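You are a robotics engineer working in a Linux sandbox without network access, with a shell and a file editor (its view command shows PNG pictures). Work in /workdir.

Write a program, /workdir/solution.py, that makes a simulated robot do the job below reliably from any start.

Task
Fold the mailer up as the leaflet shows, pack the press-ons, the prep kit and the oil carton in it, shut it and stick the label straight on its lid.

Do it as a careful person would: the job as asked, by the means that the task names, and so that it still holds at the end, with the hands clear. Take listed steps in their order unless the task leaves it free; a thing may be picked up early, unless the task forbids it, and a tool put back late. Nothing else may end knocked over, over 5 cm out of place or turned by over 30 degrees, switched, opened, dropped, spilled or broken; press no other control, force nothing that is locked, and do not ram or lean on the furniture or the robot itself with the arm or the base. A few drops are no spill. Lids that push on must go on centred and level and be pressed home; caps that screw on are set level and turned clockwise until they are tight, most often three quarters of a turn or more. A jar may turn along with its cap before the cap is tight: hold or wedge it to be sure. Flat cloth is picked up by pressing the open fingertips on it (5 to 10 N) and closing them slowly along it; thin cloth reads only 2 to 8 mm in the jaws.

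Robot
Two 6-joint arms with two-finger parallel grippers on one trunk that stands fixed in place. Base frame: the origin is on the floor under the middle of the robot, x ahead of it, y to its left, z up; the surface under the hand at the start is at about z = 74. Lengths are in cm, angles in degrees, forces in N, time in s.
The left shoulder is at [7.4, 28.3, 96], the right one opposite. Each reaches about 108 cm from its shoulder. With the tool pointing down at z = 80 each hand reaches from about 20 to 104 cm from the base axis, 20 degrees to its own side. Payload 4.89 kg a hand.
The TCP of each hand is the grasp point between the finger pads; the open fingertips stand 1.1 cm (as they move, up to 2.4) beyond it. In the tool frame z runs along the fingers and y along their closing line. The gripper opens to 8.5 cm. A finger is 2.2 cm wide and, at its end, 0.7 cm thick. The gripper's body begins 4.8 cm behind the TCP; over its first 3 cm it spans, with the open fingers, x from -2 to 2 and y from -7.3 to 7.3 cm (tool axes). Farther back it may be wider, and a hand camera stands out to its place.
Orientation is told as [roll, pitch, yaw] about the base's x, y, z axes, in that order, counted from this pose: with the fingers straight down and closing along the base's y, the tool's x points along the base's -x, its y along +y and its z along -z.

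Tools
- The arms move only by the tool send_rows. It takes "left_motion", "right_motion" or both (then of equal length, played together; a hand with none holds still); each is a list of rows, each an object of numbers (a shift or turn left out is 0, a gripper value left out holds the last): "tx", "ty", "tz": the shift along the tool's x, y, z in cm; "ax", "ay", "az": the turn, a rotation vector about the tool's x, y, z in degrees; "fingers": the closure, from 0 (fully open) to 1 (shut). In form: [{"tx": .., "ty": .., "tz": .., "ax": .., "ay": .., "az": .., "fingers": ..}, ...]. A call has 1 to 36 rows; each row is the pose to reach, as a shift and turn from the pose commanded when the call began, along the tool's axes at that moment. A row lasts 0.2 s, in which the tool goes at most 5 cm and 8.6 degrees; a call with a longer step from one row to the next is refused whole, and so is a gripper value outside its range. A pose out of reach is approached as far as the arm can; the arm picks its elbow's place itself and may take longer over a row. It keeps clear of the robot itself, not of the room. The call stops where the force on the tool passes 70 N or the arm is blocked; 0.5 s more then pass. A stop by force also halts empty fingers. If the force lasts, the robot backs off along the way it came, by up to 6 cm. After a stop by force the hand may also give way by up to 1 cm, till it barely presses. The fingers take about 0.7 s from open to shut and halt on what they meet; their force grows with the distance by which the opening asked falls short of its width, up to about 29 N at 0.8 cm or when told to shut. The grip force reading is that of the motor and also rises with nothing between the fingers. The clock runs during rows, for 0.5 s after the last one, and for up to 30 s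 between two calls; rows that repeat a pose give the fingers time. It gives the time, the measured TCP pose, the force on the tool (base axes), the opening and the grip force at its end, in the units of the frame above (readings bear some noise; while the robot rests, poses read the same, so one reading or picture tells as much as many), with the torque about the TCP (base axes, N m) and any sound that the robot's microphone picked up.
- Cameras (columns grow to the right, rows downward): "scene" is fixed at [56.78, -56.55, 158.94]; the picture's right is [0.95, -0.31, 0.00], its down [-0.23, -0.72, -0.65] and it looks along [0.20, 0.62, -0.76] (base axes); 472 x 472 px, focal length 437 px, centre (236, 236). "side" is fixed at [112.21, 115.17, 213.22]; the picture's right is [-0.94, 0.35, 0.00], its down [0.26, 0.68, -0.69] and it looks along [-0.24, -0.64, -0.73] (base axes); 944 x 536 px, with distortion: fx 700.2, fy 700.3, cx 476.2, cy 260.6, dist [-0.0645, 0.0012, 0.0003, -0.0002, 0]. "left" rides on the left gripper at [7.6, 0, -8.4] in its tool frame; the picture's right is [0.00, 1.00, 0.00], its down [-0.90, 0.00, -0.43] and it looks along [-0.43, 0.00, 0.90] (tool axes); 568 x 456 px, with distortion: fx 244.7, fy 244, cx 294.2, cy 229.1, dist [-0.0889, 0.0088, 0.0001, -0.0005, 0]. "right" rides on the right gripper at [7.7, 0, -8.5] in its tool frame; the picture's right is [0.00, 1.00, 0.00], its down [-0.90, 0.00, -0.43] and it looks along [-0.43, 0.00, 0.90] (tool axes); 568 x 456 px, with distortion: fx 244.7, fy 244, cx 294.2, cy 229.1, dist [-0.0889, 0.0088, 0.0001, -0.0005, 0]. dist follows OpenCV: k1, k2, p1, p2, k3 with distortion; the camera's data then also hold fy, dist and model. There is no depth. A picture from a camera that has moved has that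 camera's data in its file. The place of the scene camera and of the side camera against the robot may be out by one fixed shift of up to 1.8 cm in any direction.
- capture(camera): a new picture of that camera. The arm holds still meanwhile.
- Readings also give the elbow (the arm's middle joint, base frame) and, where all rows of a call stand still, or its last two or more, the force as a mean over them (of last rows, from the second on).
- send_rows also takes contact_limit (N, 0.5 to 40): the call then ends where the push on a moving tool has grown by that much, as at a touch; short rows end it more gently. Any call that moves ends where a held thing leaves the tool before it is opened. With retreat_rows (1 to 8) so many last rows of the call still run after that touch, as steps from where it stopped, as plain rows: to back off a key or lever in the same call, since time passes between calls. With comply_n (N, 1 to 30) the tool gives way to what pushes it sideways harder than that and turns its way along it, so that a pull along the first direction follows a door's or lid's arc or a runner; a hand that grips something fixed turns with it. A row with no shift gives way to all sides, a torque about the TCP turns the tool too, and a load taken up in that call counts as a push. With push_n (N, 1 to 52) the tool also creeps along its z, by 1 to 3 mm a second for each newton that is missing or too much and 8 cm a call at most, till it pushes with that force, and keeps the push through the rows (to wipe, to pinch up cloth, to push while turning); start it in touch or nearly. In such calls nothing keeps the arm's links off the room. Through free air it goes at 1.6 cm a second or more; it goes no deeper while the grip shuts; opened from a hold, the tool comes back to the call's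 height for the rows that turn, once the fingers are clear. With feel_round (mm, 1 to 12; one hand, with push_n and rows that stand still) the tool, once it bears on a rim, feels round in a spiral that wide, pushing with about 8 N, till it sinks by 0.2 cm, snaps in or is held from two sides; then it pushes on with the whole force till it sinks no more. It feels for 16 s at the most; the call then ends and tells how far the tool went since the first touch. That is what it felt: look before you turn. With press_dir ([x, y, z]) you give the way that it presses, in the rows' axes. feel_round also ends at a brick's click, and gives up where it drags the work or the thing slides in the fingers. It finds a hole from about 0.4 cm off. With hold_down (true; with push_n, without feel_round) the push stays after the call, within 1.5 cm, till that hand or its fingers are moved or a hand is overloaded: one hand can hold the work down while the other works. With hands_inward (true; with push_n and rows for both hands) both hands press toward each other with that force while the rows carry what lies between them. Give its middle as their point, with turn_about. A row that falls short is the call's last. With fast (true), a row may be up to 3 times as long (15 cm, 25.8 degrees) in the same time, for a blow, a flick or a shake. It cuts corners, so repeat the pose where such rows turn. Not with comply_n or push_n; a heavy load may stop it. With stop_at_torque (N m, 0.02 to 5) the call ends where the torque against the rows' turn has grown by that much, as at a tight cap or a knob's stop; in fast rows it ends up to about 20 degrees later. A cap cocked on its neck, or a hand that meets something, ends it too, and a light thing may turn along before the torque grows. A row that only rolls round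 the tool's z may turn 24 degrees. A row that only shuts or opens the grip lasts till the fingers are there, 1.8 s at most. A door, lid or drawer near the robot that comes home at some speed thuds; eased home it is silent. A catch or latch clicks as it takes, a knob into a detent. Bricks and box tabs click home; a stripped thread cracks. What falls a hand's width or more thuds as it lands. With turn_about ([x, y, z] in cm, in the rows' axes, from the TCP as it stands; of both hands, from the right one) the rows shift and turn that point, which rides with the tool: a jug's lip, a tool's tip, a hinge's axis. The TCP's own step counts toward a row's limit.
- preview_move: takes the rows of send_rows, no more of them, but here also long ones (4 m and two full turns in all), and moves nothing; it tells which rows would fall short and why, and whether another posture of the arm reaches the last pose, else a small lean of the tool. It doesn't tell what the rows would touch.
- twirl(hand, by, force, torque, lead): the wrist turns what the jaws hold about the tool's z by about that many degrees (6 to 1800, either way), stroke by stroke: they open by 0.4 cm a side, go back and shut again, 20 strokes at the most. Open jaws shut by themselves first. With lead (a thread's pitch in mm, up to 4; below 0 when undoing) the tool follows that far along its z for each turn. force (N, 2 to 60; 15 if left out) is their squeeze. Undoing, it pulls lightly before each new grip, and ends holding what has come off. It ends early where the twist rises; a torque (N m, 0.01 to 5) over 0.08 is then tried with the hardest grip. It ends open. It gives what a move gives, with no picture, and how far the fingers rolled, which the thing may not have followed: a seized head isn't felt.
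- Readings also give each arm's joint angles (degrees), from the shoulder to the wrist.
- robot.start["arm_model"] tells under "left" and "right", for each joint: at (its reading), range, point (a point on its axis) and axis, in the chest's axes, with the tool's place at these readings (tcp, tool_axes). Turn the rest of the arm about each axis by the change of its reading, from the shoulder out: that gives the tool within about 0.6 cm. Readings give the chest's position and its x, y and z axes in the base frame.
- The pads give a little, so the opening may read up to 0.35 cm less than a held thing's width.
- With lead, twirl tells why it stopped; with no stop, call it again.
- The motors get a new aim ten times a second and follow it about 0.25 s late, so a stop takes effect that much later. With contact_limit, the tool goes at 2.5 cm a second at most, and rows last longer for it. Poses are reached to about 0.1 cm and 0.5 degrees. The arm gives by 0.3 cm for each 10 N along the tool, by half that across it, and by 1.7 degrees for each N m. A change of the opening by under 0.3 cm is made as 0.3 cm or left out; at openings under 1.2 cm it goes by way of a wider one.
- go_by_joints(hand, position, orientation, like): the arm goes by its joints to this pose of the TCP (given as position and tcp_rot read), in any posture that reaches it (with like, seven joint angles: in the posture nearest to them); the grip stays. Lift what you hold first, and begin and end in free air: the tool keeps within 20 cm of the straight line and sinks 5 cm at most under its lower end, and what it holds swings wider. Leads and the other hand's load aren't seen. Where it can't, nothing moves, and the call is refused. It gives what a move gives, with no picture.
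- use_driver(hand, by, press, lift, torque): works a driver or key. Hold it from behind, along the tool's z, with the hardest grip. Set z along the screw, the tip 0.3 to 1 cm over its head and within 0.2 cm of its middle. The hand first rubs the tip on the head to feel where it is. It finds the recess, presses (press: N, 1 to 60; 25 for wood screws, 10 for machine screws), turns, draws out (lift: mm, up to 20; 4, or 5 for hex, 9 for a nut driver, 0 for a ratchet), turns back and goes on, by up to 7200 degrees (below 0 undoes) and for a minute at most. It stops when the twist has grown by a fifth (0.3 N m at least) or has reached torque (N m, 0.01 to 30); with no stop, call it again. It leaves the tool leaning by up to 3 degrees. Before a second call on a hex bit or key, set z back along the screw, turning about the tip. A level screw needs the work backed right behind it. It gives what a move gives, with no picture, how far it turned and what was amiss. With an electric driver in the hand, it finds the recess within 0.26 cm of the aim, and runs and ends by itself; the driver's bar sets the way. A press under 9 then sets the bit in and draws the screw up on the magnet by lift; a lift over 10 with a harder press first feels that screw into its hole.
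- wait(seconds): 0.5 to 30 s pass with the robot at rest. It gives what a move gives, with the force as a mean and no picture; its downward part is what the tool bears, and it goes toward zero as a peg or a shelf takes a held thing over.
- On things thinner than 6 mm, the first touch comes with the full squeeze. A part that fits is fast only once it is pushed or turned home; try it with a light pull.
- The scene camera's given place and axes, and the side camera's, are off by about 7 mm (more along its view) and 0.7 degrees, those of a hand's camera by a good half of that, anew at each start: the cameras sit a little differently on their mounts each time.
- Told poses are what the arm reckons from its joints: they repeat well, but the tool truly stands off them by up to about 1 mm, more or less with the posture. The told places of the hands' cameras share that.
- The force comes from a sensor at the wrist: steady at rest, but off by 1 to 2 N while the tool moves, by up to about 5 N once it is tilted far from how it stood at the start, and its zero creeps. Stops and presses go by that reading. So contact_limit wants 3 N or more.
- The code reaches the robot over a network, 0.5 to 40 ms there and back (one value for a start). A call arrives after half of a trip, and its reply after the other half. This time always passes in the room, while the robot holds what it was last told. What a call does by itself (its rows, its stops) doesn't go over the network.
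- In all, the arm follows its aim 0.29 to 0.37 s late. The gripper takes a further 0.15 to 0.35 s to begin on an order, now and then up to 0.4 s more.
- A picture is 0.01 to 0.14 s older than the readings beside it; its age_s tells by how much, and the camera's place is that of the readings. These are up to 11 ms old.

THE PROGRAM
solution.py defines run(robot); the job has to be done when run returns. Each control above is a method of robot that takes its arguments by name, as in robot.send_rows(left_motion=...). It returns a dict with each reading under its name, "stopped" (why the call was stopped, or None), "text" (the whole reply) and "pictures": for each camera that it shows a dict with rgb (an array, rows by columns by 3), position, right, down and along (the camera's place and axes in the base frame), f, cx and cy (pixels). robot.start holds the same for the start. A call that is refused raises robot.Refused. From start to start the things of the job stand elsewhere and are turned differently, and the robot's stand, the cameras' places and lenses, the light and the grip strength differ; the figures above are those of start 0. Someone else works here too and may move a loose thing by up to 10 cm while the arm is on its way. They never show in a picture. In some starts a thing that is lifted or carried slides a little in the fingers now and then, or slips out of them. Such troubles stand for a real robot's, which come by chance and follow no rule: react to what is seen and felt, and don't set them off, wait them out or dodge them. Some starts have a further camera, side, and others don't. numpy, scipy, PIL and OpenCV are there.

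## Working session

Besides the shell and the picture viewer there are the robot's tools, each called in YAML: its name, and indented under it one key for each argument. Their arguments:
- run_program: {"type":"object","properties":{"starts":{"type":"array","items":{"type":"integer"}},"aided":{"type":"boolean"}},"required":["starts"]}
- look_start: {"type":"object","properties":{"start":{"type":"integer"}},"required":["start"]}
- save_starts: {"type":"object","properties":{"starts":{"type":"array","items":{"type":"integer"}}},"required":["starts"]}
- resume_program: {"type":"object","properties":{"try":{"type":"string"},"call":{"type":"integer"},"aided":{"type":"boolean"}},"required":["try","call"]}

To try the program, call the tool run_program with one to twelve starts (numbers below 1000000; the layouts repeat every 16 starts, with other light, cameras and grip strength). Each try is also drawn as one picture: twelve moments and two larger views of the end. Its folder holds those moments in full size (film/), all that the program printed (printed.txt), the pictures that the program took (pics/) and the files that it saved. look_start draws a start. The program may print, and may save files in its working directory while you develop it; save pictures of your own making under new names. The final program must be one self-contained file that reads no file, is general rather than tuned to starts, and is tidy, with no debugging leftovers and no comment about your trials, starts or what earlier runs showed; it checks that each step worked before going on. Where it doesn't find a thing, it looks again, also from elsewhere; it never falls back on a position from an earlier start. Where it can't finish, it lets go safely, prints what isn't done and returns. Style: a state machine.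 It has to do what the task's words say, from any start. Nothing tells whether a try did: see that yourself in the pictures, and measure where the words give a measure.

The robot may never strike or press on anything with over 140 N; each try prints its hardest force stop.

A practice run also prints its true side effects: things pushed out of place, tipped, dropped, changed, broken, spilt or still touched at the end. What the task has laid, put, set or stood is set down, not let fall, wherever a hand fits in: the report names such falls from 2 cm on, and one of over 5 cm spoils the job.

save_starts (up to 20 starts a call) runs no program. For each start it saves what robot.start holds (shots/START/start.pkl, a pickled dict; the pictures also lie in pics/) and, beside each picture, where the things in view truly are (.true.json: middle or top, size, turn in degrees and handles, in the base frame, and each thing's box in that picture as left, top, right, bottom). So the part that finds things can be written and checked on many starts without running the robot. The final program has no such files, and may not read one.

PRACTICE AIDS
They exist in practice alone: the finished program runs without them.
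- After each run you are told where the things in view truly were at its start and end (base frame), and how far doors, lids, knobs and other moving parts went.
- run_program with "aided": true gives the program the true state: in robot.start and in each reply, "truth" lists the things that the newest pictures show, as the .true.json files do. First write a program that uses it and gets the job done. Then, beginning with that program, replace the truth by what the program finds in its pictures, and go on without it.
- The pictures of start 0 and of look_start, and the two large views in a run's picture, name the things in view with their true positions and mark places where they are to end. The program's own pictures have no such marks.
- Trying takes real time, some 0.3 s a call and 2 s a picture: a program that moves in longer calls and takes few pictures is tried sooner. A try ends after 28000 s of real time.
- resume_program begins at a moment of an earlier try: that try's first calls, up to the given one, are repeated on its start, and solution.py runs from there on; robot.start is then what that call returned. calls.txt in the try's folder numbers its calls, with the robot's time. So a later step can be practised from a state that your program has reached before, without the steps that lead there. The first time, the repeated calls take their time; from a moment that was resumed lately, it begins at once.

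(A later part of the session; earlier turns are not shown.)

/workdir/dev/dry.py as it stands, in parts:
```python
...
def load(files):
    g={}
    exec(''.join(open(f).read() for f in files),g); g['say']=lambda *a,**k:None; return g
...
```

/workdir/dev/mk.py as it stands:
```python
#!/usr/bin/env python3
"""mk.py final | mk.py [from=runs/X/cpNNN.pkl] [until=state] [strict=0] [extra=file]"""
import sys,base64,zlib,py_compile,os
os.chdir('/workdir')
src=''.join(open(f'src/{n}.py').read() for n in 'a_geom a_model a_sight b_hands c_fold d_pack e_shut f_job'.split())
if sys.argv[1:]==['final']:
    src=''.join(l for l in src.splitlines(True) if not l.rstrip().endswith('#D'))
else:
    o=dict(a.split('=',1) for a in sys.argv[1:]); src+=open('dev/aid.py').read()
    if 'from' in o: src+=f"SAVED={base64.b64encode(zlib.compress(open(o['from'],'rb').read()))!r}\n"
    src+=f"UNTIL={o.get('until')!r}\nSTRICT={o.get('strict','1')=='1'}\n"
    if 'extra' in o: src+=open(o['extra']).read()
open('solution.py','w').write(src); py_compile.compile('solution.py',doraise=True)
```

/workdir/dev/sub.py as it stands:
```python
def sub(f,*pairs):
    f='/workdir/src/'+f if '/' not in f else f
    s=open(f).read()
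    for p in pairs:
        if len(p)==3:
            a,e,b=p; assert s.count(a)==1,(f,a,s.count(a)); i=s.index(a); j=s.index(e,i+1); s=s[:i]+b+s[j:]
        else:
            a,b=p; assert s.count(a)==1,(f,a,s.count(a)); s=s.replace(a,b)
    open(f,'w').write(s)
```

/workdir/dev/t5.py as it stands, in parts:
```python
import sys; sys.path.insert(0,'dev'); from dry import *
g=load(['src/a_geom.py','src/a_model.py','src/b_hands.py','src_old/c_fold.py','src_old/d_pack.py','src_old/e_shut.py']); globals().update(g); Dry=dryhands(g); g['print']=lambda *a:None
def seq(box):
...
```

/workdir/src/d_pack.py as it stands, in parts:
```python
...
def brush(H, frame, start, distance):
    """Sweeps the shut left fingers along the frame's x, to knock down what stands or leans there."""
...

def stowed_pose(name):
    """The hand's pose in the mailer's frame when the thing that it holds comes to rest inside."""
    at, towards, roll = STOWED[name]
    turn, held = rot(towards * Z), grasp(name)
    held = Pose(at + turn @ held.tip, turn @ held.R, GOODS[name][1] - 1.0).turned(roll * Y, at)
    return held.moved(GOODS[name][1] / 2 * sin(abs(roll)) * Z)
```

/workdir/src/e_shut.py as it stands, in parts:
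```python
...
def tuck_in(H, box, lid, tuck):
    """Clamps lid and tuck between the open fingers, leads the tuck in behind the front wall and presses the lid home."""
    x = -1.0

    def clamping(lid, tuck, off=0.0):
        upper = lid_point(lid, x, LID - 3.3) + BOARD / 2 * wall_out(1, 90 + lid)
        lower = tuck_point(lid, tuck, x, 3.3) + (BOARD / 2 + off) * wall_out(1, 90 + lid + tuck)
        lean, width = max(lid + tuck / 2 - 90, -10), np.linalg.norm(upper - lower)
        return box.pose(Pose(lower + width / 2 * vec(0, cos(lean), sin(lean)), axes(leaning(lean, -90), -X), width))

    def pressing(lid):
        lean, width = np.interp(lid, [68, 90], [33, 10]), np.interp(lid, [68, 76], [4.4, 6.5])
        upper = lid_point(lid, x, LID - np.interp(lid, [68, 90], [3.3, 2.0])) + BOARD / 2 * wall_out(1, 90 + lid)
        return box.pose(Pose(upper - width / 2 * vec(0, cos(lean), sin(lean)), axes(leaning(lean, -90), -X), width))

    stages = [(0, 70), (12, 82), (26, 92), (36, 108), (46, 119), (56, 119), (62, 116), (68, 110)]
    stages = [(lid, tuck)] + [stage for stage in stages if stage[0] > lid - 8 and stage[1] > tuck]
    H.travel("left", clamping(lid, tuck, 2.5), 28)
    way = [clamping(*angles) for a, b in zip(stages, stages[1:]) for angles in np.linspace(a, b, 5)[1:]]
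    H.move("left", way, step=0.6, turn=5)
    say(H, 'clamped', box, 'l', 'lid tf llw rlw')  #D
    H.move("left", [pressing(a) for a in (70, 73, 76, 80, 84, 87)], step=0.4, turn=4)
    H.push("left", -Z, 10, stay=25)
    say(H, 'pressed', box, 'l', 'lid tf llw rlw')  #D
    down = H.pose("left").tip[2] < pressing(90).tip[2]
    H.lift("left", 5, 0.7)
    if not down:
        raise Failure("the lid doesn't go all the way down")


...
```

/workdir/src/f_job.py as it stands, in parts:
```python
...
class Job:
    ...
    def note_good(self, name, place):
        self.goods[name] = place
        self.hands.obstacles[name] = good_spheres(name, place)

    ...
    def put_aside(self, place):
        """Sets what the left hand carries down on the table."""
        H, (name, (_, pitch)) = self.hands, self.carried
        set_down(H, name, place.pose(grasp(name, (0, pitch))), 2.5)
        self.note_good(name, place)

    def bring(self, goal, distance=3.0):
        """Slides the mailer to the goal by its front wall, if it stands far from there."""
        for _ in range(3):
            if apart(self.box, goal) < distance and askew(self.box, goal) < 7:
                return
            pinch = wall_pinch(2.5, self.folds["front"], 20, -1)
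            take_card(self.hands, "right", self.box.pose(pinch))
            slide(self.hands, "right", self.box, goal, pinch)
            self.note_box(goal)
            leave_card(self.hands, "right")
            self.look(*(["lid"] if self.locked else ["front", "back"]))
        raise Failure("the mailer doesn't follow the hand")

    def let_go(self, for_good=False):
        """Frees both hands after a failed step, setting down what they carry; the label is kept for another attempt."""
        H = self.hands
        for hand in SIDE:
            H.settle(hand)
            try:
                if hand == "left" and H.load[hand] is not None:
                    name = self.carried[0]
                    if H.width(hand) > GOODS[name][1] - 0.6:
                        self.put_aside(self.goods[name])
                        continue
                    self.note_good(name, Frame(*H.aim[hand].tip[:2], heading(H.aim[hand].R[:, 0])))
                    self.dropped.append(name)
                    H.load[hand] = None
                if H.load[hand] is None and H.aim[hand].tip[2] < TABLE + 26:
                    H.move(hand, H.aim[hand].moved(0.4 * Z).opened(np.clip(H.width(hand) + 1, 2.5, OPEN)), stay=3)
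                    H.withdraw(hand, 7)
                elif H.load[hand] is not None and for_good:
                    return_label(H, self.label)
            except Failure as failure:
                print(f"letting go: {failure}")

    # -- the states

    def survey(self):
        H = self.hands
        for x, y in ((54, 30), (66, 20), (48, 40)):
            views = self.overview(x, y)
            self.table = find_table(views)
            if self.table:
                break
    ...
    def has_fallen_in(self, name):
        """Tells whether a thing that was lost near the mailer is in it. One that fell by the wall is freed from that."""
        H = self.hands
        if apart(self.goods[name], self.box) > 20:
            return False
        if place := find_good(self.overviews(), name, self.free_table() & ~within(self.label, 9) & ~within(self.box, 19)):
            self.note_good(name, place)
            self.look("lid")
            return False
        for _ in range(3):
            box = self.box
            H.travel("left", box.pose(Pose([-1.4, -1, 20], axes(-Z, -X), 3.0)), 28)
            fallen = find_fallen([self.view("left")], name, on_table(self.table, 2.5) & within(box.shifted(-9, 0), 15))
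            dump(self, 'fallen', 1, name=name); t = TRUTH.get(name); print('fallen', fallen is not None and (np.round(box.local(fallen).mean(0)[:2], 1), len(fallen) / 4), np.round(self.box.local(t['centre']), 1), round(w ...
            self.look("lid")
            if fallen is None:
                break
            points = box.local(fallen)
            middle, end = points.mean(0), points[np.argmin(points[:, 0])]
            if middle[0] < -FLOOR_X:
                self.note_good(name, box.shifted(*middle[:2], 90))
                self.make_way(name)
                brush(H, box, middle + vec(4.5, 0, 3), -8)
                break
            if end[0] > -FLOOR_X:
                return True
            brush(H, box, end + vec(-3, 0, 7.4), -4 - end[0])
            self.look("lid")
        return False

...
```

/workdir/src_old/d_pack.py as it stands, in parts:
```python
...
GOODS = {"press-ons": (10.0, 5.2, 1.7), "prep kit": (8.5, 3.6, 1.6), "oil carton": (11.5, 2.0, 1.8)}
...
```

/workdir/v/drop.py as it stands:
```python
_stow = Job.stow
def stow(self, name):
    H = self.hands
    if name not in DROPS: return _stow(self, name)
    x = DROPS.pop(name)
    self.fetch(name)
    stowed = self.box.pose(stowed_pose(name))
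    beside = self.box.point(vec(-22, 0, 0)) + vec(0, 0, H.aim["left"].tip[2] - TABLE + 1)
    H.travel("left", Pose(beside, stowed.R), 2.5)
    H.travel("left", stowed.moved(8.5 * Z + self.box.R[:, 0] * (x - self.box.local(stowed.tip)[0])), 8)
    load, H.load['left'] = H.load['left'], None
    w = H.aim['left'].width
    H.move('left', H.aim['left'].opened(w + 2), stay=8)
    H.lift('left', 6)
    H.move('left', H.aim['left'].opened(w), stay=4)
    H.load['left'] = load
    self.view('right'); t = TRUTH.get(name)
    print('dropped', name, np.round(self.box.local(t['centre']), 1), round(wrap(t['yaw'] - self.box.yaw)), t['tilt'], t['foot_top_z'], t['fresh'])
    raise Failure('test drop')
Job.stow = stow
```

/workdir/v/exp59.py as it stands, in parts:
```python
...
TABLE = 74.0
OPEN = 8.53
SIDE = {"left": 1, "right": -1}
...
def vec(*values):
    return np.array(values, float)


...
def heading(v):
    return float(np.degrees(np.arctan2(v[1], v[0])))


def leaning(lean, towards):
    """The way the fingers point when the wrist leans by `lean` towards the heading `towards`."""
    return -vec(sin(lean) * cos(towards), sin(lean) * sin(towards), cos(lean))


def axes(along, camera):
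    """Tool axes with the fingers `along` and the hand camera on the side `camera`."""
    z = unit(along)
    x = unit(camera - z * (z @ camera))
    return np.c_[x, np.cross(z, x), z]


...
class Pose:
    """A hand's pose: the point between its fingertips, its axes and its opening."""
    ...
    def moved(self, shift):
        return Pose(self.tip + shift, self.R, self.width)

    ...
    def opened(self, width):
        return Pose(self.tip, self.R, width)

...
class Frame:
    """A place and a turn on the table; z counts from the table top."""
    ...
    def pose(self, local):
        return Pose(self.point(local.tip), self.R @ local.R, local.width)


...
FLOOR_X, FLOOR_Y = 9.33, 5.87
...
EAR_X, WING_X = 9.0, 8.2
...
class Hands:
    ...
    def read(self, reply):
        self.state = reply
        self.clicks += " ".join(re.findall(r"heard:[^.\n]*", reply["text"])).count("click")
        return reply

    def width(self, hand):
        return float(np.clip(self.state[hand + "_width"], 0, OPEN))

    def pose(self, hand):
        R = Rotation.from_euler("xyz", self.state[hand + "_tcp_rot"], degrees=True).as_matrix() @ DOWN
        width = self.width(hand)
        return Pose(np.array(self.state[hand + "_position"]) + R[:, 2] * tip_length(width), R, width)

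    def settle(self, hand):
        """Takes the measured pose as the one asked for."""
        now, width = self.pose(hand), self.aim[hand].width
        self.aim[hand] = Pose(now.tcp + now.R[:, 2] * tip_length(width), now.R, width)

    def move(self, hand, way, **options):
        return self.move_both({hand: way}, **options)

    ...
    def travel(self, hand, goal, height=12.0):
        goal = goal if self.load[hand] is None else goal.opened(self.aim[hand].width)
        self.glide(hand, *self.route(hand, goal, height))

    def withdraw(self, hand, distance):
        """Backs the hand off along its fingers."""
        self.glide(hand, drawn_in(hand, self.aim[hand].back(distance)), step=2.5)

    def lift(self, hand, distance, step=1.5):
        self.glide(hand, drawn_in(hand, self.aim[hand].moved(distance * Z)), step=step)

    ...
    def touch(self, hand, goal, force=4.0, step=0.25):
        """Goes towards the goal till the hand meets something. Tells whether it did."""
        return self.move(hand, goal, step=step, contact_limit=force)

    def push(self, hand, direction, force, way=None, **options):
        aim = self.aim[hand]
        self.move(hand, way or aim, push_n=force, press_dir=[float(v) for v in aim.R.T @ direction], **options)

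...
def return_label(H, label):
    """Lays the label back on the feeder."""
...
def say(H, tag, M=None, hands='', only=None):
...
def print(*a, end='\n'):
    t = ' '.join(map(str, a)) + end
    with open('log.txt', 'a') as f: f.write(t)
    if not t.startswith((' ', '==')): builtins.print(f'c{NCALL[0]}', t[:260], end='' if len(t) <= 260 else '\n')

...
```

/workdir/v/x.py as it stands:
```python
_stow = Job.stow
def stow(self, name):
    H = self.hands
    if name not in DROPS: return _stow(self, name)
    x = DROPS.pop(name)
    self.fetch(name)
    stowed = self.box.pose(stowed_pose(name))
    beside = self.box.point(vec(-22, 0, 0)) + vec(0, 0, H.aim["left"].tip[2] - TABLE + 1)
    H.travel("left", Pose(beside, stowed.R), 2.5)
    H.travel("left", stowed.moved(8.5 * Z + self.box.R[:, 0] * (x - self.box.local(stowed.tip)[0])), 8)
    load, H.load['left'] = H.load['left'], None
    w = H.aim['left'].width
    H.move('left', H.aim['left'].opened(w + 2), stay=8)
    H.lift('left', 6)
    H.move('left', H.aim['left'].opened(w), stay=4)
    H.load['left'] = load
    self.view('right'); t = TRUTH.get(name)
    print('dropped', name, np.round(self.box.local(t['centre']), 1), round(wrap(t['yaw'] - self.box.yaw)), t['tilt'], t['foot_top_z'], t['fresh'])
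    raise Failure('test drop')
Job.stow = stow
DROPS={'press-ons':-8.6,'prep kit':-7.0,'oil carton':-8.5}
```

resume_program:
  try: "049_start48"
  call: 215
  aided: true

```text
start 48: the program ran to its end; ended at 939 s after 239 calls; force stops 0; side effects: order nails was dropped, not set down; order prep was dropped, not set down; press-ons was let fall 7 cm into its place; prep kit was let fall 8 cm into its place; picture: runs/062_start48/film.png
truly, at the start (base frame, cm): mailer middle [74.9, 5.5, 74.1], turned -108.0 degrees; press-ons middle [65.2, 43.6, 74.8], turned 152.0 degrees; mailer inside top [75.2, 5.3, 74.3], turned -108.0 degrees; prep kit middle [92.0, 29.4, 74.8], turned 131.0 degrees; oil carton middle [70.0, 31.4, 74.9], turned 37.0 degrees; label middle [89.5, -34.0, 81.5], turned -123.0 degrees; mailer right front ear middle [62.7, -2.8, 74.1], turned to -0.0 degrees (shut 90.0, open 0.0); mailer right inner wall middle [68.8, -13.3, 74.1], turned to 0.0 degrees (shut 90.0, open 0.0); mailer right wall top middle [69.9, -10.0, 74.1], turned to 0.0 degrees (shut 90.0, open 0.0); mailer right outer wall middle [71.0, -6.5, 74.1], turned to -0.0 degrees (shut 90.0, open 0.0); mailer front wall middle [66.2, 8.2, 74.1], turned to 0.0 degrees (shut 90.0, open 0.0); mailer right back ear middle [79.9, -8.4, 74.1], turned to 0.0 degrees (shut 90.0, open 0.0); mailer back wall middle [83.6, 2.6, 74.1], turned to -0.0 degrees (shut 90.0, open 0.0); mailer left front ear middle [69.8, 19.3, 74.1], turned to -0.0 degrees (shut 90.0, open 0.0); mailer right lid wing middle [88.9, -10.2, 74.1], turned to 0.0 degrees (shut 90.0, open 0.0); mailer left inner wall middle [80.9, 24.2, 74.1], turned to 0.0 degrees (shut 90.0, open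 0.0)
truly, at the end (base frame, cm): mailer middle [66.9, 1.3, 74.1], turned -91.0 degrees; press-ons middle [66.3, 3.0, 75.1], turned 177.0 degrees; prep kit middle [67.5, 7.7, 75.1], turned 0.0 degrees; oil carton middle [64.6, 1.0, 76.9], turned -90.0 degrees; label middle [89.5, -34.0, 81.5], turned -123.0 degrees; mailer right wall top middle [66.7, -7.7, 80.6], turned to 92.9 degrees (shut 90.0, open 0.0); mailer tuck flap middle [61.4, 1.4, 79.6], turned to 97.7 degrees (shut 90.0, open 0.0); mailer right lid wing middle [66.5, -6.9, 79.2], turned to 90.2 degrees (shut 90.0, open 0.0); mailer right outer wall middle [66.7, -8.0, 77.4], turned to 89.6 degrees (shut 90.0, open 0.0); mailer front wall middle [61.0, 1.4, 77.4], turned to 89.3 degrees (shut 90.0, open 0.0); mailer lid middle [67.1, 1.3, 81.6], turned to 80.2 degrees (shut 90.0, open 0.0); mailer left wall top middle [67.1, 10.3, 80.7], turned to 88.4 degrees (shut 90.0, open 0.0); mailer left front ear middle [63.8, 10.4, 77.3], turned to 89.5 degrees (shut 90.0, open 0.0); mailer left lid wing middle [66.8, 9.6, 79.2], turned to 88.9 degrees (shut 90.0, open 0.0); mailer left inner wall middle [67.1, 9.9, 77.5], turned to 90.9 degrees (shut 90.0, open 0.0); mailer left outer wall middle [67.1, 10.7, 77.4], turned to 89.6 degrees (shut 90.0, open 0.0)
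truly, parts that move: mailer right front ear turns from 90 (shut) to 0 (open) degrees: -0 at the start, -0 to 89.6 on the way, 89.5 at the end; mailer right inner wall turns from 90 (shut) to 0 (open) degrees: 0 at the start, 0 to 86.4 on the way, 86.4 at the end; mailer right wall top turns from 90 (shut) to 0 (open) degrees: 0 at the start, 0 to 93.3 on the way, 92.9 at the end; mailer right outer wall turns from 90 (shut) to 0 (open) degrees: -0 at the start, -0 to 90 on the way, 89.6 at the end; mailer front wall turns from 90 (shut) to 0 (open) degrees: 0 at the start, 0 to 89.8 on the way, 89.3 at the end; mailer right back ear turns from 90 (shut) to 0 (open) degrees: 0 at the start, 0 to 89.5 on the way, 89.5 at the end; mailer back wall turns from 90 (shut) to 0 (open) degrees: -0 at the start, -0 to 91 on the way, 90.5 at the end; mailer left front ear turns from 90 (shut) to 0 (open) degrees: -0 at the start, -0 to 89.5 on the way, 89.5 at the end
c227 dropped press-ons [-2.  -0.5  1.1] -93 180 [74.3, 76.0] True
c227 pack: test drop
c246 fallen (array([-2.4, -0.8]), 42.25) [-2.  -0.5  1.1] -93 180 [74.3, 76.0] True
c262 dropped prep kit [-6.8  0.5  2.2] 90 48 [74.3, 78.1] True
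c262 pack: test drop
c281 fallen (array([-6.8,  0.4]), 29.75) [-6.7  0.5  2.2] 90 48 [74.3, 78.1] True
c297 dropped oil carton [-5.2 -2.   5.7] 0 31 [76.0, 83.4] True
c297 pack: test drop
c316 fallen (array([-5. , -2.1]), 25.75) [-5.2 -2.   5.7] 0 31 [76.0, 83.4] True
c329 fallen (array([ 0. , -2.4]), 25.5) [-0.1 -2.2  2.9] 0 4 [75.7, 78.2] True
c383 shut: the lid doesn't go all the way down
c399 shut: min() iterable argument is empty
c399 Traceback (most recent call last):
  File "solution.py", line 1896, in run
    state, unsure = step(job), None
                    ~~~~^^^^^
  File "solution.py", line 1816, in shut
    tuck_in(H, self.box, self.folds["lid"], self.folds["tuck"])
    ~~~~~~~^^^
c415 shut: min() iterable argument is empty
c415 Traceback (most recent call last):
  File "solution.py", line 1896, in run
    state, unsure = step(job), None
                    ~~~~^^^^^
  File "solution.py", line 1816, in shut
    tuck_in(H, self.box, self.folds["lid"], self.folds["tuck"])
    ~~~~~~~^^^
c431 shut: min() iterable argument is empty
c431 Traceback (most recent call last):
  File "solution.py", line 1896, in run
    state, unsure = step(job), None
                    ~~~~^^^^^
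  File "solution.py", line 1816, in shut
    tuck_in(H, self.box, self.folds["lid"], self.folds["tuck"])
    ~~~~~~~^^^
c447 shut: min() iterable argument is empty
c447 Traceback (most recent call last):
  File "solution.py", line 1896, in run
    state, unsure = step(job), None
                    ~~~~^^^^^
  File "solution.py", line 1816, in shut
    tuck_in(H, self.box, self.folds["lid"], self.folds["tuck"])
    ~~~~~~~^^^
c454 Not done: shut, take label, stick label, check
```

```bash
cd /workdir; python - <<'E'
exec(open('dev/sub.py').read())
sub('e_shut.py',
('''    H.travel("left", clamping(lid, tuck, 2.5), 28)
    way = [clamping(*angles) for a, b in zip(stages, stages[1:]) for angles in np.linspace(a, b, 5)[1:]]
    H.move("left", way, step=0.6, turn=5)
    say(H, 'clamped', box, 'l', 'lid tf llw rlw')  #D
    H.move("left", [pressing(a) for a in (70, 73, 76, 80, 84, 87)], step=0.4, turn=4)
''','''    if way := [clamping(*angles) for a, b in zip(stages, stages[1:]) for angles in np.linspace(a, b, 5)[1:]]:
        H.travel("left", clamping(lid, tuck, 2.5), 28)
        H.move("left", way, step=0.6, turn=5)
        say(H, 'clamped', box, 'l', 'lid tf llw rlw')  #D
    else:
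        H.travel("left", pressing(lid).moved(2 * Z), 20)
    H.move("left", [pressing(a) for a in (70, 73, 76, 80, 84, 87) if a > min(lid, 85)], step=0.4, turn=4)
'''))
sub('d_pack.py',
('''def stowed_pose(name):''','''def draw_inward(H, box, spot, distance):
    """Presses the shut left fingers on a thing in the mailer and draws it away from the left wall."""
    finger = box.pose(Pose([max(spot[0], -6.2), np.clip(spot[1], -2, 1), 8.5], axes(leaning(15, -90), -Y)))
    H.travel("left", finger, 14)
    if H.touch("left", finger.moved(-7.5 * Z), 4.0, 0.5):
        H.push("left", -Z, 7, stay=5)
        H.push("left", -Z, 7, H.aim["left"].moved(distance * box.R[:, 0]), step=0.2)
    say(H, 'drawn', box, 'l', 'none')  #D
    H.lift("left", 7)


def stowed_pose(name):'''))
sub('f_job.py',
('''        for _ in range(3):
            box = self.box
''','''        for attempt in range(4):
            box = self.box
'''),
('''            if end[0] > -FLOOR_X:
                return True
            brush(H, box, end + vec(-3, 0, 7.4), -4 - end[0])
''','''            if end[0] < -FLOOR_X:
                brush(H, box, end + vec(-3, 0, 7.4), -4 - end[0])
            elif end[0] < 0.8 - WING_X and attempt < 3:
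                draw_inward(H, box, middle, -6 - end[0])
            else:
                return True
'''),
("One that fell by the wall is freed from that.","One that fell by the wall is moved off it."))
E
python dev/mk.py from=runs/049_start48/cp215.pkl strict=0 extra=v/x.py; grep -n "def has_fallen_in" -A38 src/f_job.py
```

```text
368:    def has_fallen_in(self, name):
369-        """Tells whether a thing that was lost near the mailer is in it. One that fell by the wall is moved off it."""
370-        H = self.hands
371-        if apart(self.goods[name], self.box) > 20:
372-            return False
373-        if place := find_good(self.overviews(), name, self.free_table() & ~within(self.label, 9) & ~within(self.box, 19)):
374-            self.note_good(name, place)
375-            self.look("lid")
376-            return False
377-        for attempt in range(4):
378-            box = self.box
379-            H.travel("left", box.pose(Pose([-1.4, -1, 20], axes(-Z, -X), 3.0)), 28)
380-            fallen = find_fallen([self.view("left")], name, on_table(self.table, 2.5) & within(box.shifted(-9, 0), 15))
381-            dump(self, 'fallen', 1, name=name); t = TRUTH.get(name); print('fallen', fallen is not None and (np.round(box.local(fallen).mean(0)[:2], 1), len(fallen) / 4), np.round(self.box.local(t['centre']), 1), round(wrap(t['yaw'] - self.box.yaw)), t['tilt'], t['foot_top_z'], t['fresh'])  #D
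382-            self.look("lid")
383-            if fallen is None:
384-                break
385-            points = box.local(fallen)
386-            middle, end = points.mean(0), points[np.argmin(points[:, 0])]
387-            if middle[0] < -FLOOR_X:
388-                self.note_good(name, box.shifted(*middle[:2], 90))
389-                self.make_way(name)
390-                brush(H, box, middle + vec(4.5, 0, 3), -8)
391-                break
392-            if end[0] < -FLOOR_X:
393-                brush(H, box, end + vec(-3, 0, 7.4), -4 - end[0])
394-            elif end[0] < 0.8 - WING_X and attempt < 3:
395-                draw_inward(H, box, middle, -6 - end[0])
396-            else:
397-                return True
398-            self.look("lid")
399-        return False
400-
401-    def wings(self):
402-        H = self.hands
403-        for hand in SIDE:
404-            wing = hand + " wing"
405-            if self.folds[wing] < 78:
406-                self.bring(self.bench, 4.0)
```

resume_program:
  try: "049_start48"
  call: 215
  aided: true

```text
start 48: the program ran to its end; ended at 950 s after 229 calls; force stops 0; side effects: order nails was dropped, not set down; press-ons was let fall 7 cm into its place; oil carton was let fall 5 cm into its place; picture: runs/063_start48/film.png
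truly, at the start (base frame, cm): mailer middle [74.9, 5.5, 74.1], turned -108.0 degrees; press-ons middle [65.2, 43.6, 74.8], turned 152.0 degrees; mailer inside top [75.2, 5.3, 74.3], turned -108.0 degrees; prep kit middle [92.0, 29.4, 74.8], turned 131.0 degrees; oil carton middle [70.0, 31.4, 74.9], turned 37.0 degrees; label middle [89.5, -34.0, 81.5], turned -123.0 degrees; mailer right front ear middle [62.7, -2.8, 74.1], turned to -0.0 degrees (shut 90.0, open 0.0); mailer right inner wall middle [68.8, -13.3, 74.1], turned to 0.0 degrees (shut 90.0, open 0.0); mailer right wall top middle [69.9, -10.0, 74.1], turned to 0.0 degrees (shut 90.0, open 0.0); mailer right outer wall middle [71.0, -6.5, 74.1], turned to -0.0 degrees (shut 90.0, open 0.0); mailer front wall middle [66.2, 8.2, 74.1], turned to 0.0 degrees (shut 90.0, open 0.0); mailer right back ear middle [79.9, -8.4, 74.1], turned to 0.0 degrees (shut 90.0, open 0.0); mailer back wall middle [83.6, 2.6, 74.1], turned to -0.0 degrees (shut 90.0, open 0.0); mailer left front ear middle [69.8, 19.3, 74.1], turned to -0.0 degrees (shut 90.0, open 0.0); mailer right lid wing middle [88.9, -10.2, 74.1], turned to 0.0 degrees (shut 90.0, open 0.0); mailer left inner wall middle [80.9, 24.2, 74.1], turned to 0.0 degrees (shut 90.0, open 0.0)
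truly, at the end (base frame, cm): mailer middle [66.4, 0.4, 74.1], turned -91.0 degrees; press-ons middle [67.0, 3.0, 75.1], turned 180.0 degrees; prep kit middle [66.7, -4.3, 75.1], turned 5.0 degrees; oil carton middle [64.0, 1.0, 76.9], turned -89.0 degrees; label middle [66.5, -1.9, 80.6], turned -91.0 degrees; mailer right wall top middle [66.3, -8.6, 80.6], turned to 93.2 degrees (shut 90.0, open 0.0); mailer left wall top middle [66.6, 9.4, 80.7], turned to 88.5 degrees (shut 90.0, open 0.0); mailer right lid wing middle [66.4, -7.8, 78.0], turned to 91.0 degrees (shut 90.0, open 0.0); mailer right outer wall middle [66.3, -9.0, 77.4], turned to 89.6 degrees (shut 90.0, open 0.0); mailer left lid wing middle [66.7, 8.5, 78.0], turned to 91.2 degrees (shut 90.0, open 0.0); mailer left outer wall middle [66.6, 9.7, 77.4], turned to 89.6 degrees (shut 90.0, open 0.0); mailer right inner wall middle [66.3, -8.2, 77.4], turned to 86.1 degrees (shut 90.0, open 0.0); mailer left inner wall middle [66.6, 9.0, 77.5], turned to 90.9 degrees (shut 90.0, open 0.0); mailer lid middle [66.5, 0.4, 80.4], turned to 91.5 degrees (shut 90.0, open 0.0); mailer back wall middle [72.3, 0.3, 77.4], turned to 90.8 degrees (shut 90.0, open 0.0); mailer tuck flap middle [60.8, 0.5, 77.3], turned to 88.1 degrees (shut 90.0, open 0.0)
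truly, parts that move: mailer right front ear turns from 90 (shut) to 0 (open) degrees: -0 at the start, -0 to 89.7 on the way, 89.5 at the end; mailer right inner wall turns from 90 (shut) to 0 (open) degrees: 0 at the start, 0 to 86.1 on the way, 86.1 at the end; mailer right wall top turns from 90 (shut) to 0 (open) degrees: 0 at the start, 0 to 93.3 on the way, 93.2 at the end; mailer right outer wall turns from 90 (shut) to 0 (open) degrees: -0 at the start, -0 to 90 on the way, 89.6 at the end; mailer front wall turns from 90 (shut) to 0 (open) degrees: 0 at the start, 0 to 89.8 on the way, 89.4 at the end; mailer right back ear turns from 90 (shut) to 0 (open) degrees: 0 at the start, 0 to 89.5 on the way, 89.5 at the end; mailer back wall turns from 90 (shut) to 0 (open) degrees: -0 at the start, -0 to 91.1 on the way, 90.8 at the end; mailer left front ear turns from 90 (shut) to 0 (open) degrees: -0 at the start, -0 to 89.5 on the way, 89.5 at the end
c227 dropped press-ons [-2.3  0.8  1.1] -89 180 [74.3, 76.0] True
c227 pack: test drop
c246 fallen (array([-2.7,  0.4]), 39.0) [-2.4  0.8  1.1] -89 180 [74.3, 76.0] True
c257 pack: stopped in row 19 (left hand): the held thing left the tool; the commanded pose is now the measured one
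c268 MOVED prep kit [  68.   23. -176.] [  71.   25. -161.]
c298 dropped oil carton [-5.  -2.   5.7] 0 30 [76.0, 83.4] True
c298 pack: test drop
c317 fallen (array([-4.7, -2.2]), 26.75) [-5.  -2.   5.7] 0 30 [76.0, 83.4] True
c330 fallen (array([-2.7, -2.4]), 27.25) [-2.7 -2.3  2.9] 2 0 [76.0, 77.8] True
c345 fallen (array([-0.9, -2.4]), 25.0) [-0.6 -2.3  2.9] 2 0 [76.0, 77.8] True
c444 The mailer is folded, packed, shut and labelled.
```

```bash
cd /workdir; (cat v/drop.py; echo "DROPS={'prep kit':-7.0}") > v/x.py; python dev/mk.py from=runs/049_start48/cp215.pkl until='take label' strict=0 extra=v/x.py
```

```text
(no output)
```

resume_program:
  try: "049_start48"
  call: 215
  aided: true

```text
start 48: the program ran to its end; ended at 729 s after 137 calls; force stops 0; side effects: order prep was dropped, not set down; prep kit was let fall 6 cm into its place; picture: runs/064_start48/film.png
truly, at the start (base frame, cm): mailer middle [74.9, 5.5, 74.1], turned -108.0 degrees; press-ons middle [65.2, 43.6, 74.8], turned 152.0 degrees; mailer inside top [75.2, 5.3, 74.3], turned -108.0 degrees; prep kit middle [92.0, 29.4, 74.8], turned 131.0 degrees; oil carton middle [70.0, 31.4, 74.9], turned 37.0 degrees; label middle [89.5, -34.0, 81.5], turned -123.0 degrees; mailer right front ear middle [62.7, -2.8, 74.1], turned to -0.0 degrees (shut 90.0, open 0.0); mailer right inner wall middle [68.8, -13.3, 74.1], turned to 0.0 degrees (shut 90.0, open 0.0); mailer right wall top middle [69.9, -10.0, 74.1], turned to 0.0 degrees (shut 90.0, open 0.0); mailer right outer wall middle [71.0, -6.5, 74.1], turned to -0.0 degrees (shut 90.0, open 0.0); mailer front wall middle [66.2, 8.2, 74.1], turned to 0.0 degrees (shut 90.0, open 0.0); mailer right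 back ear middle [79.9, -8.4, 74.1], turned to 0.0 degrees (shut 90.0, open 0.0); mailer back wall middle [83.6, 2.6, 74.1], turned to -0.0 degrees (shut 90.0, open 0.0); mailer left front ear middle [69.8, 19.3, 74.1], turned to -0.0 degrees (shut 90.0, open 0.0); mailer right lid wing middle [88.9, -10.2, 74.1], turned to 0.0 degrees (shut 90.0, open 0.0); mailer left inner wall middle [80.9, 24.2, 74.1], turned to 0.0 degrees (shut 90.0, open 0.0)
truly, at the end (base frame, cm): mailer middle [67.1, 0.4, 74.1], turned -91.0 degrees; press-ons middle [67.9, 3.3, 75.1], turned 179.0 degrees; mailer inside top [67.5, 0.4, 74.3], turned -91.0 degrees; prep kit middle [67.4, 5.4, 77.8], turned 0.0 degrees; oil carton middle [64.9, 34.5, 74.9], turned -31.0 degrees; label middle [89.5, -34.0, 81.5], turned -123.0 degrees; mailer right lid wing middle [72.8, -10.3, 86.4], turned to 0.8 degrees (shut 90.0, open 0.0); mailer tuck flap middle [73.1, 0.3, 95.0], turned to 0.2 degrees (shut 90.0, open 0.0); mailer left outer wall middle [67.3, 9.8, 77.4], turned to 89.6 degrees (shut 90.0, open 0.0); mailer left front ear middle [64.0, 9.5, 77.3], turned to 89.5 degrees (shut 90.0, open 0.0); mailer lid middle [73.1, 0.3, 86.4], turned to 0.2 degrees (shut 90.0, open 0.0); mailer left wall top middle [67.3, 9.4, 80.7], turned to 89.0 degrees (shut 90.0, open 0.0); mailer right wall top middle [66.9, -8.6, 80.6], turned to 93.3 degrees (shut 90.0, open 0.0); mailer left inner wall middle [67.3, 9.0, 77.5], turned to 90.4 degrees (shut 90.0, open 0.0); mailer left lid wing middle [73.3, 10.9, 86.5], turned to 0.0 degrees (shut 90.0, open 0.0); mailer right back ear middle [70.2, -8.7, 77.3], turned to 89.5 degrees (shut 90.0, open 0.0)
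truly, parts that move: mailer right front ear turns from 90 (shut) to 0 (open) degrees: -0 at the start, -0 to 89.5 on the way, 89.5 at the end; mailer right inner wall turns from 90 (shut) to 0 (open) degrees: 0 at the start, 0 to 86.1 on the way, 86.1 at the end; mailer right wall top turns from 90 (shut) to 0 (open) degrees: 0 at the start, 0 to 93.3 on the way, 93.3 at the end; mailer right outer wall turns from 90 (shut) to 0 (open) degrees: -0 at the start, -0 to 89.6 on the way, 89.6 at the end; mailer front wall turns from 90 (shut) to 0 (open) degrees: 0 at the start, 0 to 89.7 on the way, 89.7 at the end; mailer right back ear turns from 90 (shut) to 0 (open) degrees: 0 at the start, 0 to 89.5 on the way, 89.5 at the end; mailer back wall turns from 90 (shut) to 0 (open) degrees: -0 at the start, -0 to 89.4 on the way, 89.4 at the end; mailer left front ear turns from 90 (shut) to 0 (open) degrees: -0 at the start, -0 to 89.5 on the way, 89.5 at the end
c246 dropped prep kit [-5.   0.3  3.8] 91 90 [76.0, 79.6] True
c246 pack: test drop
c265 fallen (array([-4.6,  0.4]), 22.5) [-5.   0.3  3.8] 91 90 [76.0, 79.6] True
c281 pack: the oil carton caught on something on the way down
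c305 pack: the oil carton caught on something on the way down
c309 letting go: stopped in row 14 (left hand): the held thing left the tool; the commanded pose is now the measured one
c313 pack: the left hand isn't free
c344 pack: the oil carton caught on something on the way down
c352 Not done: pack, wings, shut, take label, stick label, check
```

```bash
cd /workdir; python - <<'E'
exec(open('dev/sub.py').read())
sub('d_pack.py',
('def draw_inward(','def stowed_pose(name):','''def tidy(H, box, spot, height, distance):
    """Feels a thing that fell into the mailer at this spot, and draws it towards the middle if that is needed.

    It is, where the thing stands over `height` or has a `distance` to go from the wall. Tells whether it was.
    """
    finger = box.pose(Pose([np.clip(spot[0], -6.2, 6.2), np.clip(spot[1], -2, 1), 8.5], axes(leaning(15, -90), -Y)))
    H.travel("left", finger, 14)
    H.touch("left", finger.moved(-7.5 * Z), 4.0, 0.5)
    say(H, 'felt', box, 'l', 'none')  #D
    if needed := H.aim["left"].tip[2] > TABLE + height or distance > 0:
        H.push("left", -Z, 7, stay=5)
        H.push("left", -Z, 7, H.aim["left"].moved(-np.sign(spot[0]) * max(2.5, distance) * box.R[:, 0]), step=0.2)
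        say(H, 'drawn', box, 'l', 'none')  #D
    H.lift("left", 7)
    return needed


'''))
sub('f_job.py',
('''            elif end[0] < 0.8 - WING_X and attempt < 3:
                draw_inward(H, box, middle, -6 - end[0])
            else:
                return True
''','''            elif attempt == 3 or not tidy(H, box, middle, pile + 1.2, 0.8 - WING_X - end[0]):
                return True
'''),
('''        for attempt in range(4):
            box = self.box
''','''        pile = sum(GOODS[good][2] for good in [*self.packed, name])
        for attempt in range(4):
            box = self.box
'''),
('    def let_go(self, for_good=False):','    # -- the states','''    def release(self, hand, for_good):
        """Frees a hand, setting down what it carries; the label is kept unless the job is given up for good."""
        H = self.hands
        H.settle(hand)
        if hand == "left" and H.load[hand] is not None:
            name = self.carried[0]
            if H.width(hand) > GOODS[name][1] - 0.6:
                return self.put_aside(self.goods[name])
            self.note_good(name, Frame(*H.aim[hand].tip[:2], heading(H.aim[hand].R[:, 0])))
            self.dropped.append(name)
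            H.load[hand] = None
        if H.load[hand] is None and H.aim[hand].tip[2] < TABLE + 26:
            H.move(hand, H.aim[hand].moved(0.4 * Z).opened(np.clip(H.width(hand) + 1, 2.5, OPEN)), stay=3)
            H.withdraw(hand, 7)
        elif H.load[hand] is not None and for_good:
            return_label(H, self.label)

    def let_go(self, for_good):
        """Frees both hands after a failed step."""
        for hand in SIDE:
            for _ in range(2):
                try:
                    self.release(hand, for_good)
                    break
                except Failure as failure:
                    print(f"letting go: {failure}")

'''))
E
(cat v/drop.py; echo "DROPS={'prep kit':-7.0}") > v/x.py; python dev/mk.py from=runs/049_start48/cp215.pkl until='take label' strict=0 extra=v/x.py
```

```text
(no output)
```

resume_program:
  try: "049_start48"
  call: 215
  aided: true

```text
start 48: the program ran to its end; ended at 791 s after 131 calls; force stops 0; side effects: order prep was dropped, not set down; prep kit was let fall 7 cm into its place; picture: runs/065_start48/film.png
truly, at the start (base frame, cm): mailer middle [74.9, 5.5, 74.1], turned -108.0 degrees; press-ons middle [65.2, 43.6, 74.8], turned 152.0 degrees; mailer inside top [75.2, 5.3, 74.3], turned -108.0 degrees; prep kit middle [92.0, 29.4, 74.8], turned 131.0 degrees; oil carton middle [70.0, 31.4, 74.9], turned 37.0 degrees; label middle [89.5, -34.0, 81.5], turned -123.0 degrees; mailer right front ear middle [62.7, -2.8, 74.1], turned to -0.0 degrees (shut 90.0, open 0.0); mailer right inner wall middle [68.8, -13.3, 74.1], turned to 0.0 degrees (shut 90.0, open 0.0); mailer right wall top middle [69.9, -10.0, 74.1], turned to 0.0 degrees (shut 90.0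, open 0.0); mailer right outer wall middle [71.0, -6.5, 74.1], turned to -0.0 degrees (shut 90.0, open 0.0); mailer front wall middle [66.2, 8.2, 74.1], turned to 0.0 degrees (shut 90.0, open 0.0); mailer right back ear middle [79.9, -8.4, 74.1], turned to 0.0 degrees (shut 90.0, open 0.0); mailer back wall middle [83.6, 2.6, 74.1], turned to -0.0 degrees (shut 90.0, open 0.0); mailer left front ear middle [69.8, 19.3, 74.1], turned to -0.0 degrees (shut 90.0, open 0.0); mailer right lid wing middle [88.9, -10.2, 74.1], turned to 0.0 degrees (shut 90.0, open 0.0); mailer left inner wall middle [80.9, 24.2, 74.1], turned to 0.0 degrees (shut 90.0, open 0.0)
truly, at the end (base frame, cm): mailer middle [66.7, 0.4, 74.1], turned -92.0 degrees; press-ons middle [67.5, 3.3, 75.1], turned 178.0 degrees; prep kit middle [67.1, 5.6, 76.8], turned -3.0 degrees; oil carton middle [64.5, -0.5, 77.0], turned -92.0 degrees; label middle [89.5, -34.0, 81.5], turned -123.0 degrees; mailer left wall top middle [67.0, 9.4, 80.7], turned to 88.7 degrees (shut 90.0, open 0.0); mailer right wall top middle [66.4, -8.6, 80.6], turned to 93.3 degrees (shut 90.0, open 0.0); mailer left lid wing middle [67.0, 8.6, 78.0], turned to 91.3 degrees (shut 90.0, open 0.0); mailer right lid wing middle [66.5, -7.7, 78.0], turned to 90.9 degrees (shut 90.0, open 0.0); mailer left outer wall middle [67.0, 9.8, 77.4], turned to 89.6 degrees (shut 90.0, open 0.0); mailer right outer wall middle [66.4, -8.9, 77.4], turned to 89.6 degrees (shut 90.0, open 0.0); mailer left inner wall middle [67.0, 9.1, 77.5], turned to 90.7 degrees (shut 90.0, open 0.0); mailer right inner wall middle [66.4, -8.2, 77.4], turned to 86.0 degrees (shut 90.0, open 0.0); mailer lid middle [66.7, 0.4, 80.4], turned to 91.2 degrees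 (shut 90.0, open 0.0); mailer back wall middle [72.5, 0.2, 77.4], turned to 91.1 degrees (shut 90.0, open 0.0); mailer tuck flap middle [61.0, 0.6, 77.3], turned to 88.4 degrees (shut 90.0, open 0.0)
truly, parts that move: mailer right front ear turns from 90 (shut) to 0 (open) degrees: -0 at the start, -0 to 89.6 on the way, 89.5 at the end; mailer right inner wall turns from 90 (shut) to 0 (open) degrees: 0 at the start, 0 to 86.1 on the way, 86 at the end; mailer right wall top turns from 90 (shut) to 0 (open) degrees: 0 at the start, 0 to 93.3 on the way, 93.3 at the end; mailer right outer wall turns from 90 (shut) to 0 (open) degrees: -0 at the start, -0 to 90 on the way, 89.6 at the end; mailer front wall turns from 90 (shut) to 0 (open) degrees: 0 at the start, 0 to 89.8 on the way, 89.3 at the end; mailer right back ear turns from 90 (shut) to 0 (open) degrees: 0 at the start, 0 to 89.5 on the way, 89.5 at the end; mailer back wall turns from 90 (shut) to 0 (open) degrees: -0 at the start, -0 to 91.1 on the way, 91.1 at the end; mailer left front ear turns from 90 (shut) to 0 (open) degrees: -0 at the start, -0 to 89.5 on the way, 89.5 at the end
c246 dropped prep kit [-5.2  0.3  2.8] 89 180 [76.0, 77.6] True
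c246 pack: test drop
c265 fallen (array([-4.9,  0.4]), 32.75) [-5.2  0.3  2.8] 89 180 [76.0, 77.6] True
```

```bash
cd /workdir; (cat v/drop.py; echo "DROPS={'press-ons':-7.6,'prep kit':-7.6}") > v/x.py; python dev/mk.py from=runs/049_start48/cp215.pkl until='take label' strict=0 extra=v/x.py
```

```text
(no output)
```

resume_program:
  try: "049_start48"
  call: 215
  aided: true

```text
start 48: the program ran to its end; ended at 814 s after 150 calls; force stops 0; side effects: order nails was dropped, not set down; order prep was dropped, not set down; press-ons was let fall 7 cm into its place; prep kit was let fall 7 cm into its place; picture: runs/066_start48/film.png
truly, at the start (base frame, cm): mailer middle [74.9, 5.5, 74.1], turned -108.0 degrees; press-ons middle [65.2, 43.6, 74.8], turned 152.0 degrees; mailer inside top [75.2, 5.3, 74.3], turned -108.0 degrees; prep kit middle [92.0, 29.4, 74.8], turned 131.0 degrees; oil carton middle [70.0, 31.4, 74.9], turned 37.0 degrees; label middle [89.5, -34.0, 81.5], turned -123.0 degrees; mailer right front ear middle [62.7, -2.8, 74.1], turned to -0.0 degrees (shut 90.0, open 0.0); mailer right inner wall middle [68.8, -13.3, 74.1], turned to 0.0 degrees (shut 90.0, open 0.0); mailer right wall top middle [69.9, -10.0, 74.1], turned to 0.0 degrees (shut 90.0, open 0.0); mailer right outer wall middle [71.0, -6.5, 74.1], turned to -0.0 degrees (shut 90.0, open 0.0); mailer front wall middle [66.2, 8.2, 74.1], turned to 0.0 degrees (shut 90.0, open 0.0); mailer right back ear middle [79.9, -8.4, 74.1], turned to 0.0 degrees (shut 90.0, open 0.0); mailer back wall middle [83.6, 2.6, 74.1], turned to -0.0 degrees (shut 90.0, open 0.0); mailer left front ear middle [69.8, 19.3, 74.1], turned to -0.0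 degrees (shut 90.0, open 0.0); mailer right lid wing middle [88.9, -10.2, 74.1], turned to 0.0 degrees (shut 90.0, open 0.0); mailer left inner wall middle [80.9, 24.2, 74.1], turned to 0.0 degrees (shut 90.0, open 0.0)
truly, at the end (base frame, cm): mailer middle [66.5, 0.4, 74.1], turned -92.0 degrees; press-ons middle [66.7, 5.2, 75.1], turned 178.0 degrees; prep kit middle [66.9, 5.2, 76.8], turned -1.0 degrees; oil carton middle [64.4, -0.3, 77.2], turned -91.0 degrees; label middle [89.5, -34.0, 81.5], turned -123.0 degrees; mailer left wall top middle [66.8, 9.4, 80.7], turned to 88.7 degrees (shut 90.0, open 0.0); mailer right wall top middle [66.3, -8.6, 80.6], turned to 93.3 degrees (shut 90.0, open 0.0); mailer left lid wing middle [66.8, 8.6, 78.0], turned to 91.3 degrees (shut 90.0, open 0.0); mailer right lid wing middle [66.4, -7.7, 78.0], turned to 92.6 degrees (shut 90.0, open 0.0); mailer left outer wall middle [66.8, 9.8, 77.4], turned to 89.6 degrees (shut 90.0, open 0.0); mailer right outer wall middle [66.3, -8.9, 77.4], turned to 89.6 degrees (shut 90.0, open 0.0); mailer left inner wall middle [66.8, 9.1, 77.5], turned to 90.7 degrees (shut 90.0, open 0.0); mailer right inner wall middle [66.3, -8.2, 77.4], turned to 86.1 degrees (shut 90.0, open 0.0); mailer lid middle [66.6, 0.4, 80.4], turned to 91.2 degrees (shut 90.0, open 0.0); mailer back wall middle [72.4, 0.3, 77.4], turned to 91.1 degrees (shut 90.0, open 0.0); mailer tuck flap middle [60.9, 0.6, 77.3], turned to 88.4 degrees (shut 90.0, open 0.0)
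truly, parts that move: mailer right front ear turns from 90 (shut) to 0 (open) degrees: -0 at the start, -0 to 89.7 on the way, 89.5 at the end; mailer right inner wall turns from 90 (shut) to 0 (open) degrees: 0 at the start, 0 to 86.1 on the way, 86.1 at the end; mailer right wall top turns from 90 (shut) to 0 (open) degrees: 0 at the start, 0 to 93.3 on the way, 93.3 at the end; mailer right outer wall turns from 90 (shut) to 0 (open) degrees: -0 at the start, -0 to 90 on the way, 89.6 at the end; mailer front wall turns from 90 (shut) to 0 (open) degrees: 0 at the start, 0 to 89.8 on the way, 89.3 at the end; mailer right back ear turns from 90 (shut) to 0 (open) degrees: 0 at the start, 0 to 89.5 on the way, 89.5 at the end; mailer back wall turns from 90 (shut) to 0 (open) degrees: -0 at the start, -0 to 91.1 on the way, 91.1 at the end; mailer left front ear turns from 90 (shut) to 0 (open) degrees: -0 at the start, -0 to 89.5 on the way, 89.5 at the end
c227 dropped press-ons [-4.8  0.2  1.1] -91 180 [74.3, 76.0] True
c227 pack: test drop
c246 fallen (array([-5.2, -0.4]), 43.0) [-4.9  0.2  1.1] -91 180 [74.3, 76.0] True
c265 dropped prep kit [-4.8  0.4  2.8] 91 180 [76.0, 77.6] True
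c265 pack: test drop
c284 fallen (array([-4.4,  0.4]), 35.0) [-4.7  0.4  2.8] 91 180 [76.0, 77.6] True
```

```bash
cd /workdir; grep -v "^ look" runs/066_start48/log.txt | cut -c1-170
```

```text
== pack c215 t=527
  press-ons c217 [ 64.  46. 152.] (0.11,-0.11,-0.2)
dropped press-ons [-4.8  0.2  1.1] -91 180 [74.3, 76.0] True
pack: test drop
 [failed] c227 L[-7.6,0.4,15.9] F[-1,0,1] w4.22 R[16.4,4.4,28.1] F[1,-2,-1] w3.00 off[-0.0,0.1]0 
== pack c232 t=552
fallen (array([-5.2, -0.4]), 43.0) [-4.9  0.2  1.1] -91 180 [74.3, 76.0] True
   CLOSE c251 left tidy<has_fallen_in {'press-ons': -0.3}
 [felt] c252 L[-5.2,-0.4,2.2] F[-1,0,2] w0.00 off[-0.1,0.1]0 
  prep kit c255 [ 91.  38. -49.] (-0.08,-0.03,0.5)
dropped prep kit [-4.8  0.4  2.8] 91 180 [76.0, 77.6] True
pack: test drop
 [failed] c265 L[-7.6,0.4,15.7] F[-1,0,0] w2.58 R[16.5,4.4,28.0] F[1,-2,-1] w3.04 off[-0.1,0.1]0 
== pack c270 t=610
fallen (array([-4.4,  0.4]), 35.0) [-4.7  0.4  2.8] 91 180 [76.0, 77.6] True
   CLOSE c289 left tidy<has_fallen_in {'press-ons': 0.0, 'prep kit': 0.6}
 [felt] c290 L[-4.4,0.4,3.8] F[-1,0,2] w0.00 off[-0.0,0.1]0 
  oil carton c293 [  75.   38. -144.] (0.16,0.02,0.5)
  oil carton held [ 0.7 -2.  11.3] 0 0
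 [down 1.43] c302 L[64.8,-0.3,77.8] F[0,0,0] w1.98 
  score 0.56  oil carton lies [ 0.7 -2.   3.2] 0 21 [74.3, 80.1]
== wings c308 t=672
 [flap] c316 L[-5.3,3.2,13.8] F[-1,0,-2] w0.00 off[0.0,-0.1]0 llw=156
 [flap] c332 R[5.2,3.3,13.7] F[3,-4,-1] w0.00 off[-0.2,-0.4]0 riw=86 rlw=158 rwt=93
== shut c340 t=746
 [clamped] c355 L[-1.1,-3.4,8.8] F[-2,-1,2] w4.03 off[-0.0,0.2]0 lid=68 llw=91 rlw=93 tf=103
 [pressed] c357 L[-1.0,-6.5,5.5] F[-2,0,10] w6.73 off[-0.0,0.2]0 lid=91 llw=91 rlw=93 tf=88
== take label c365 t=814
```

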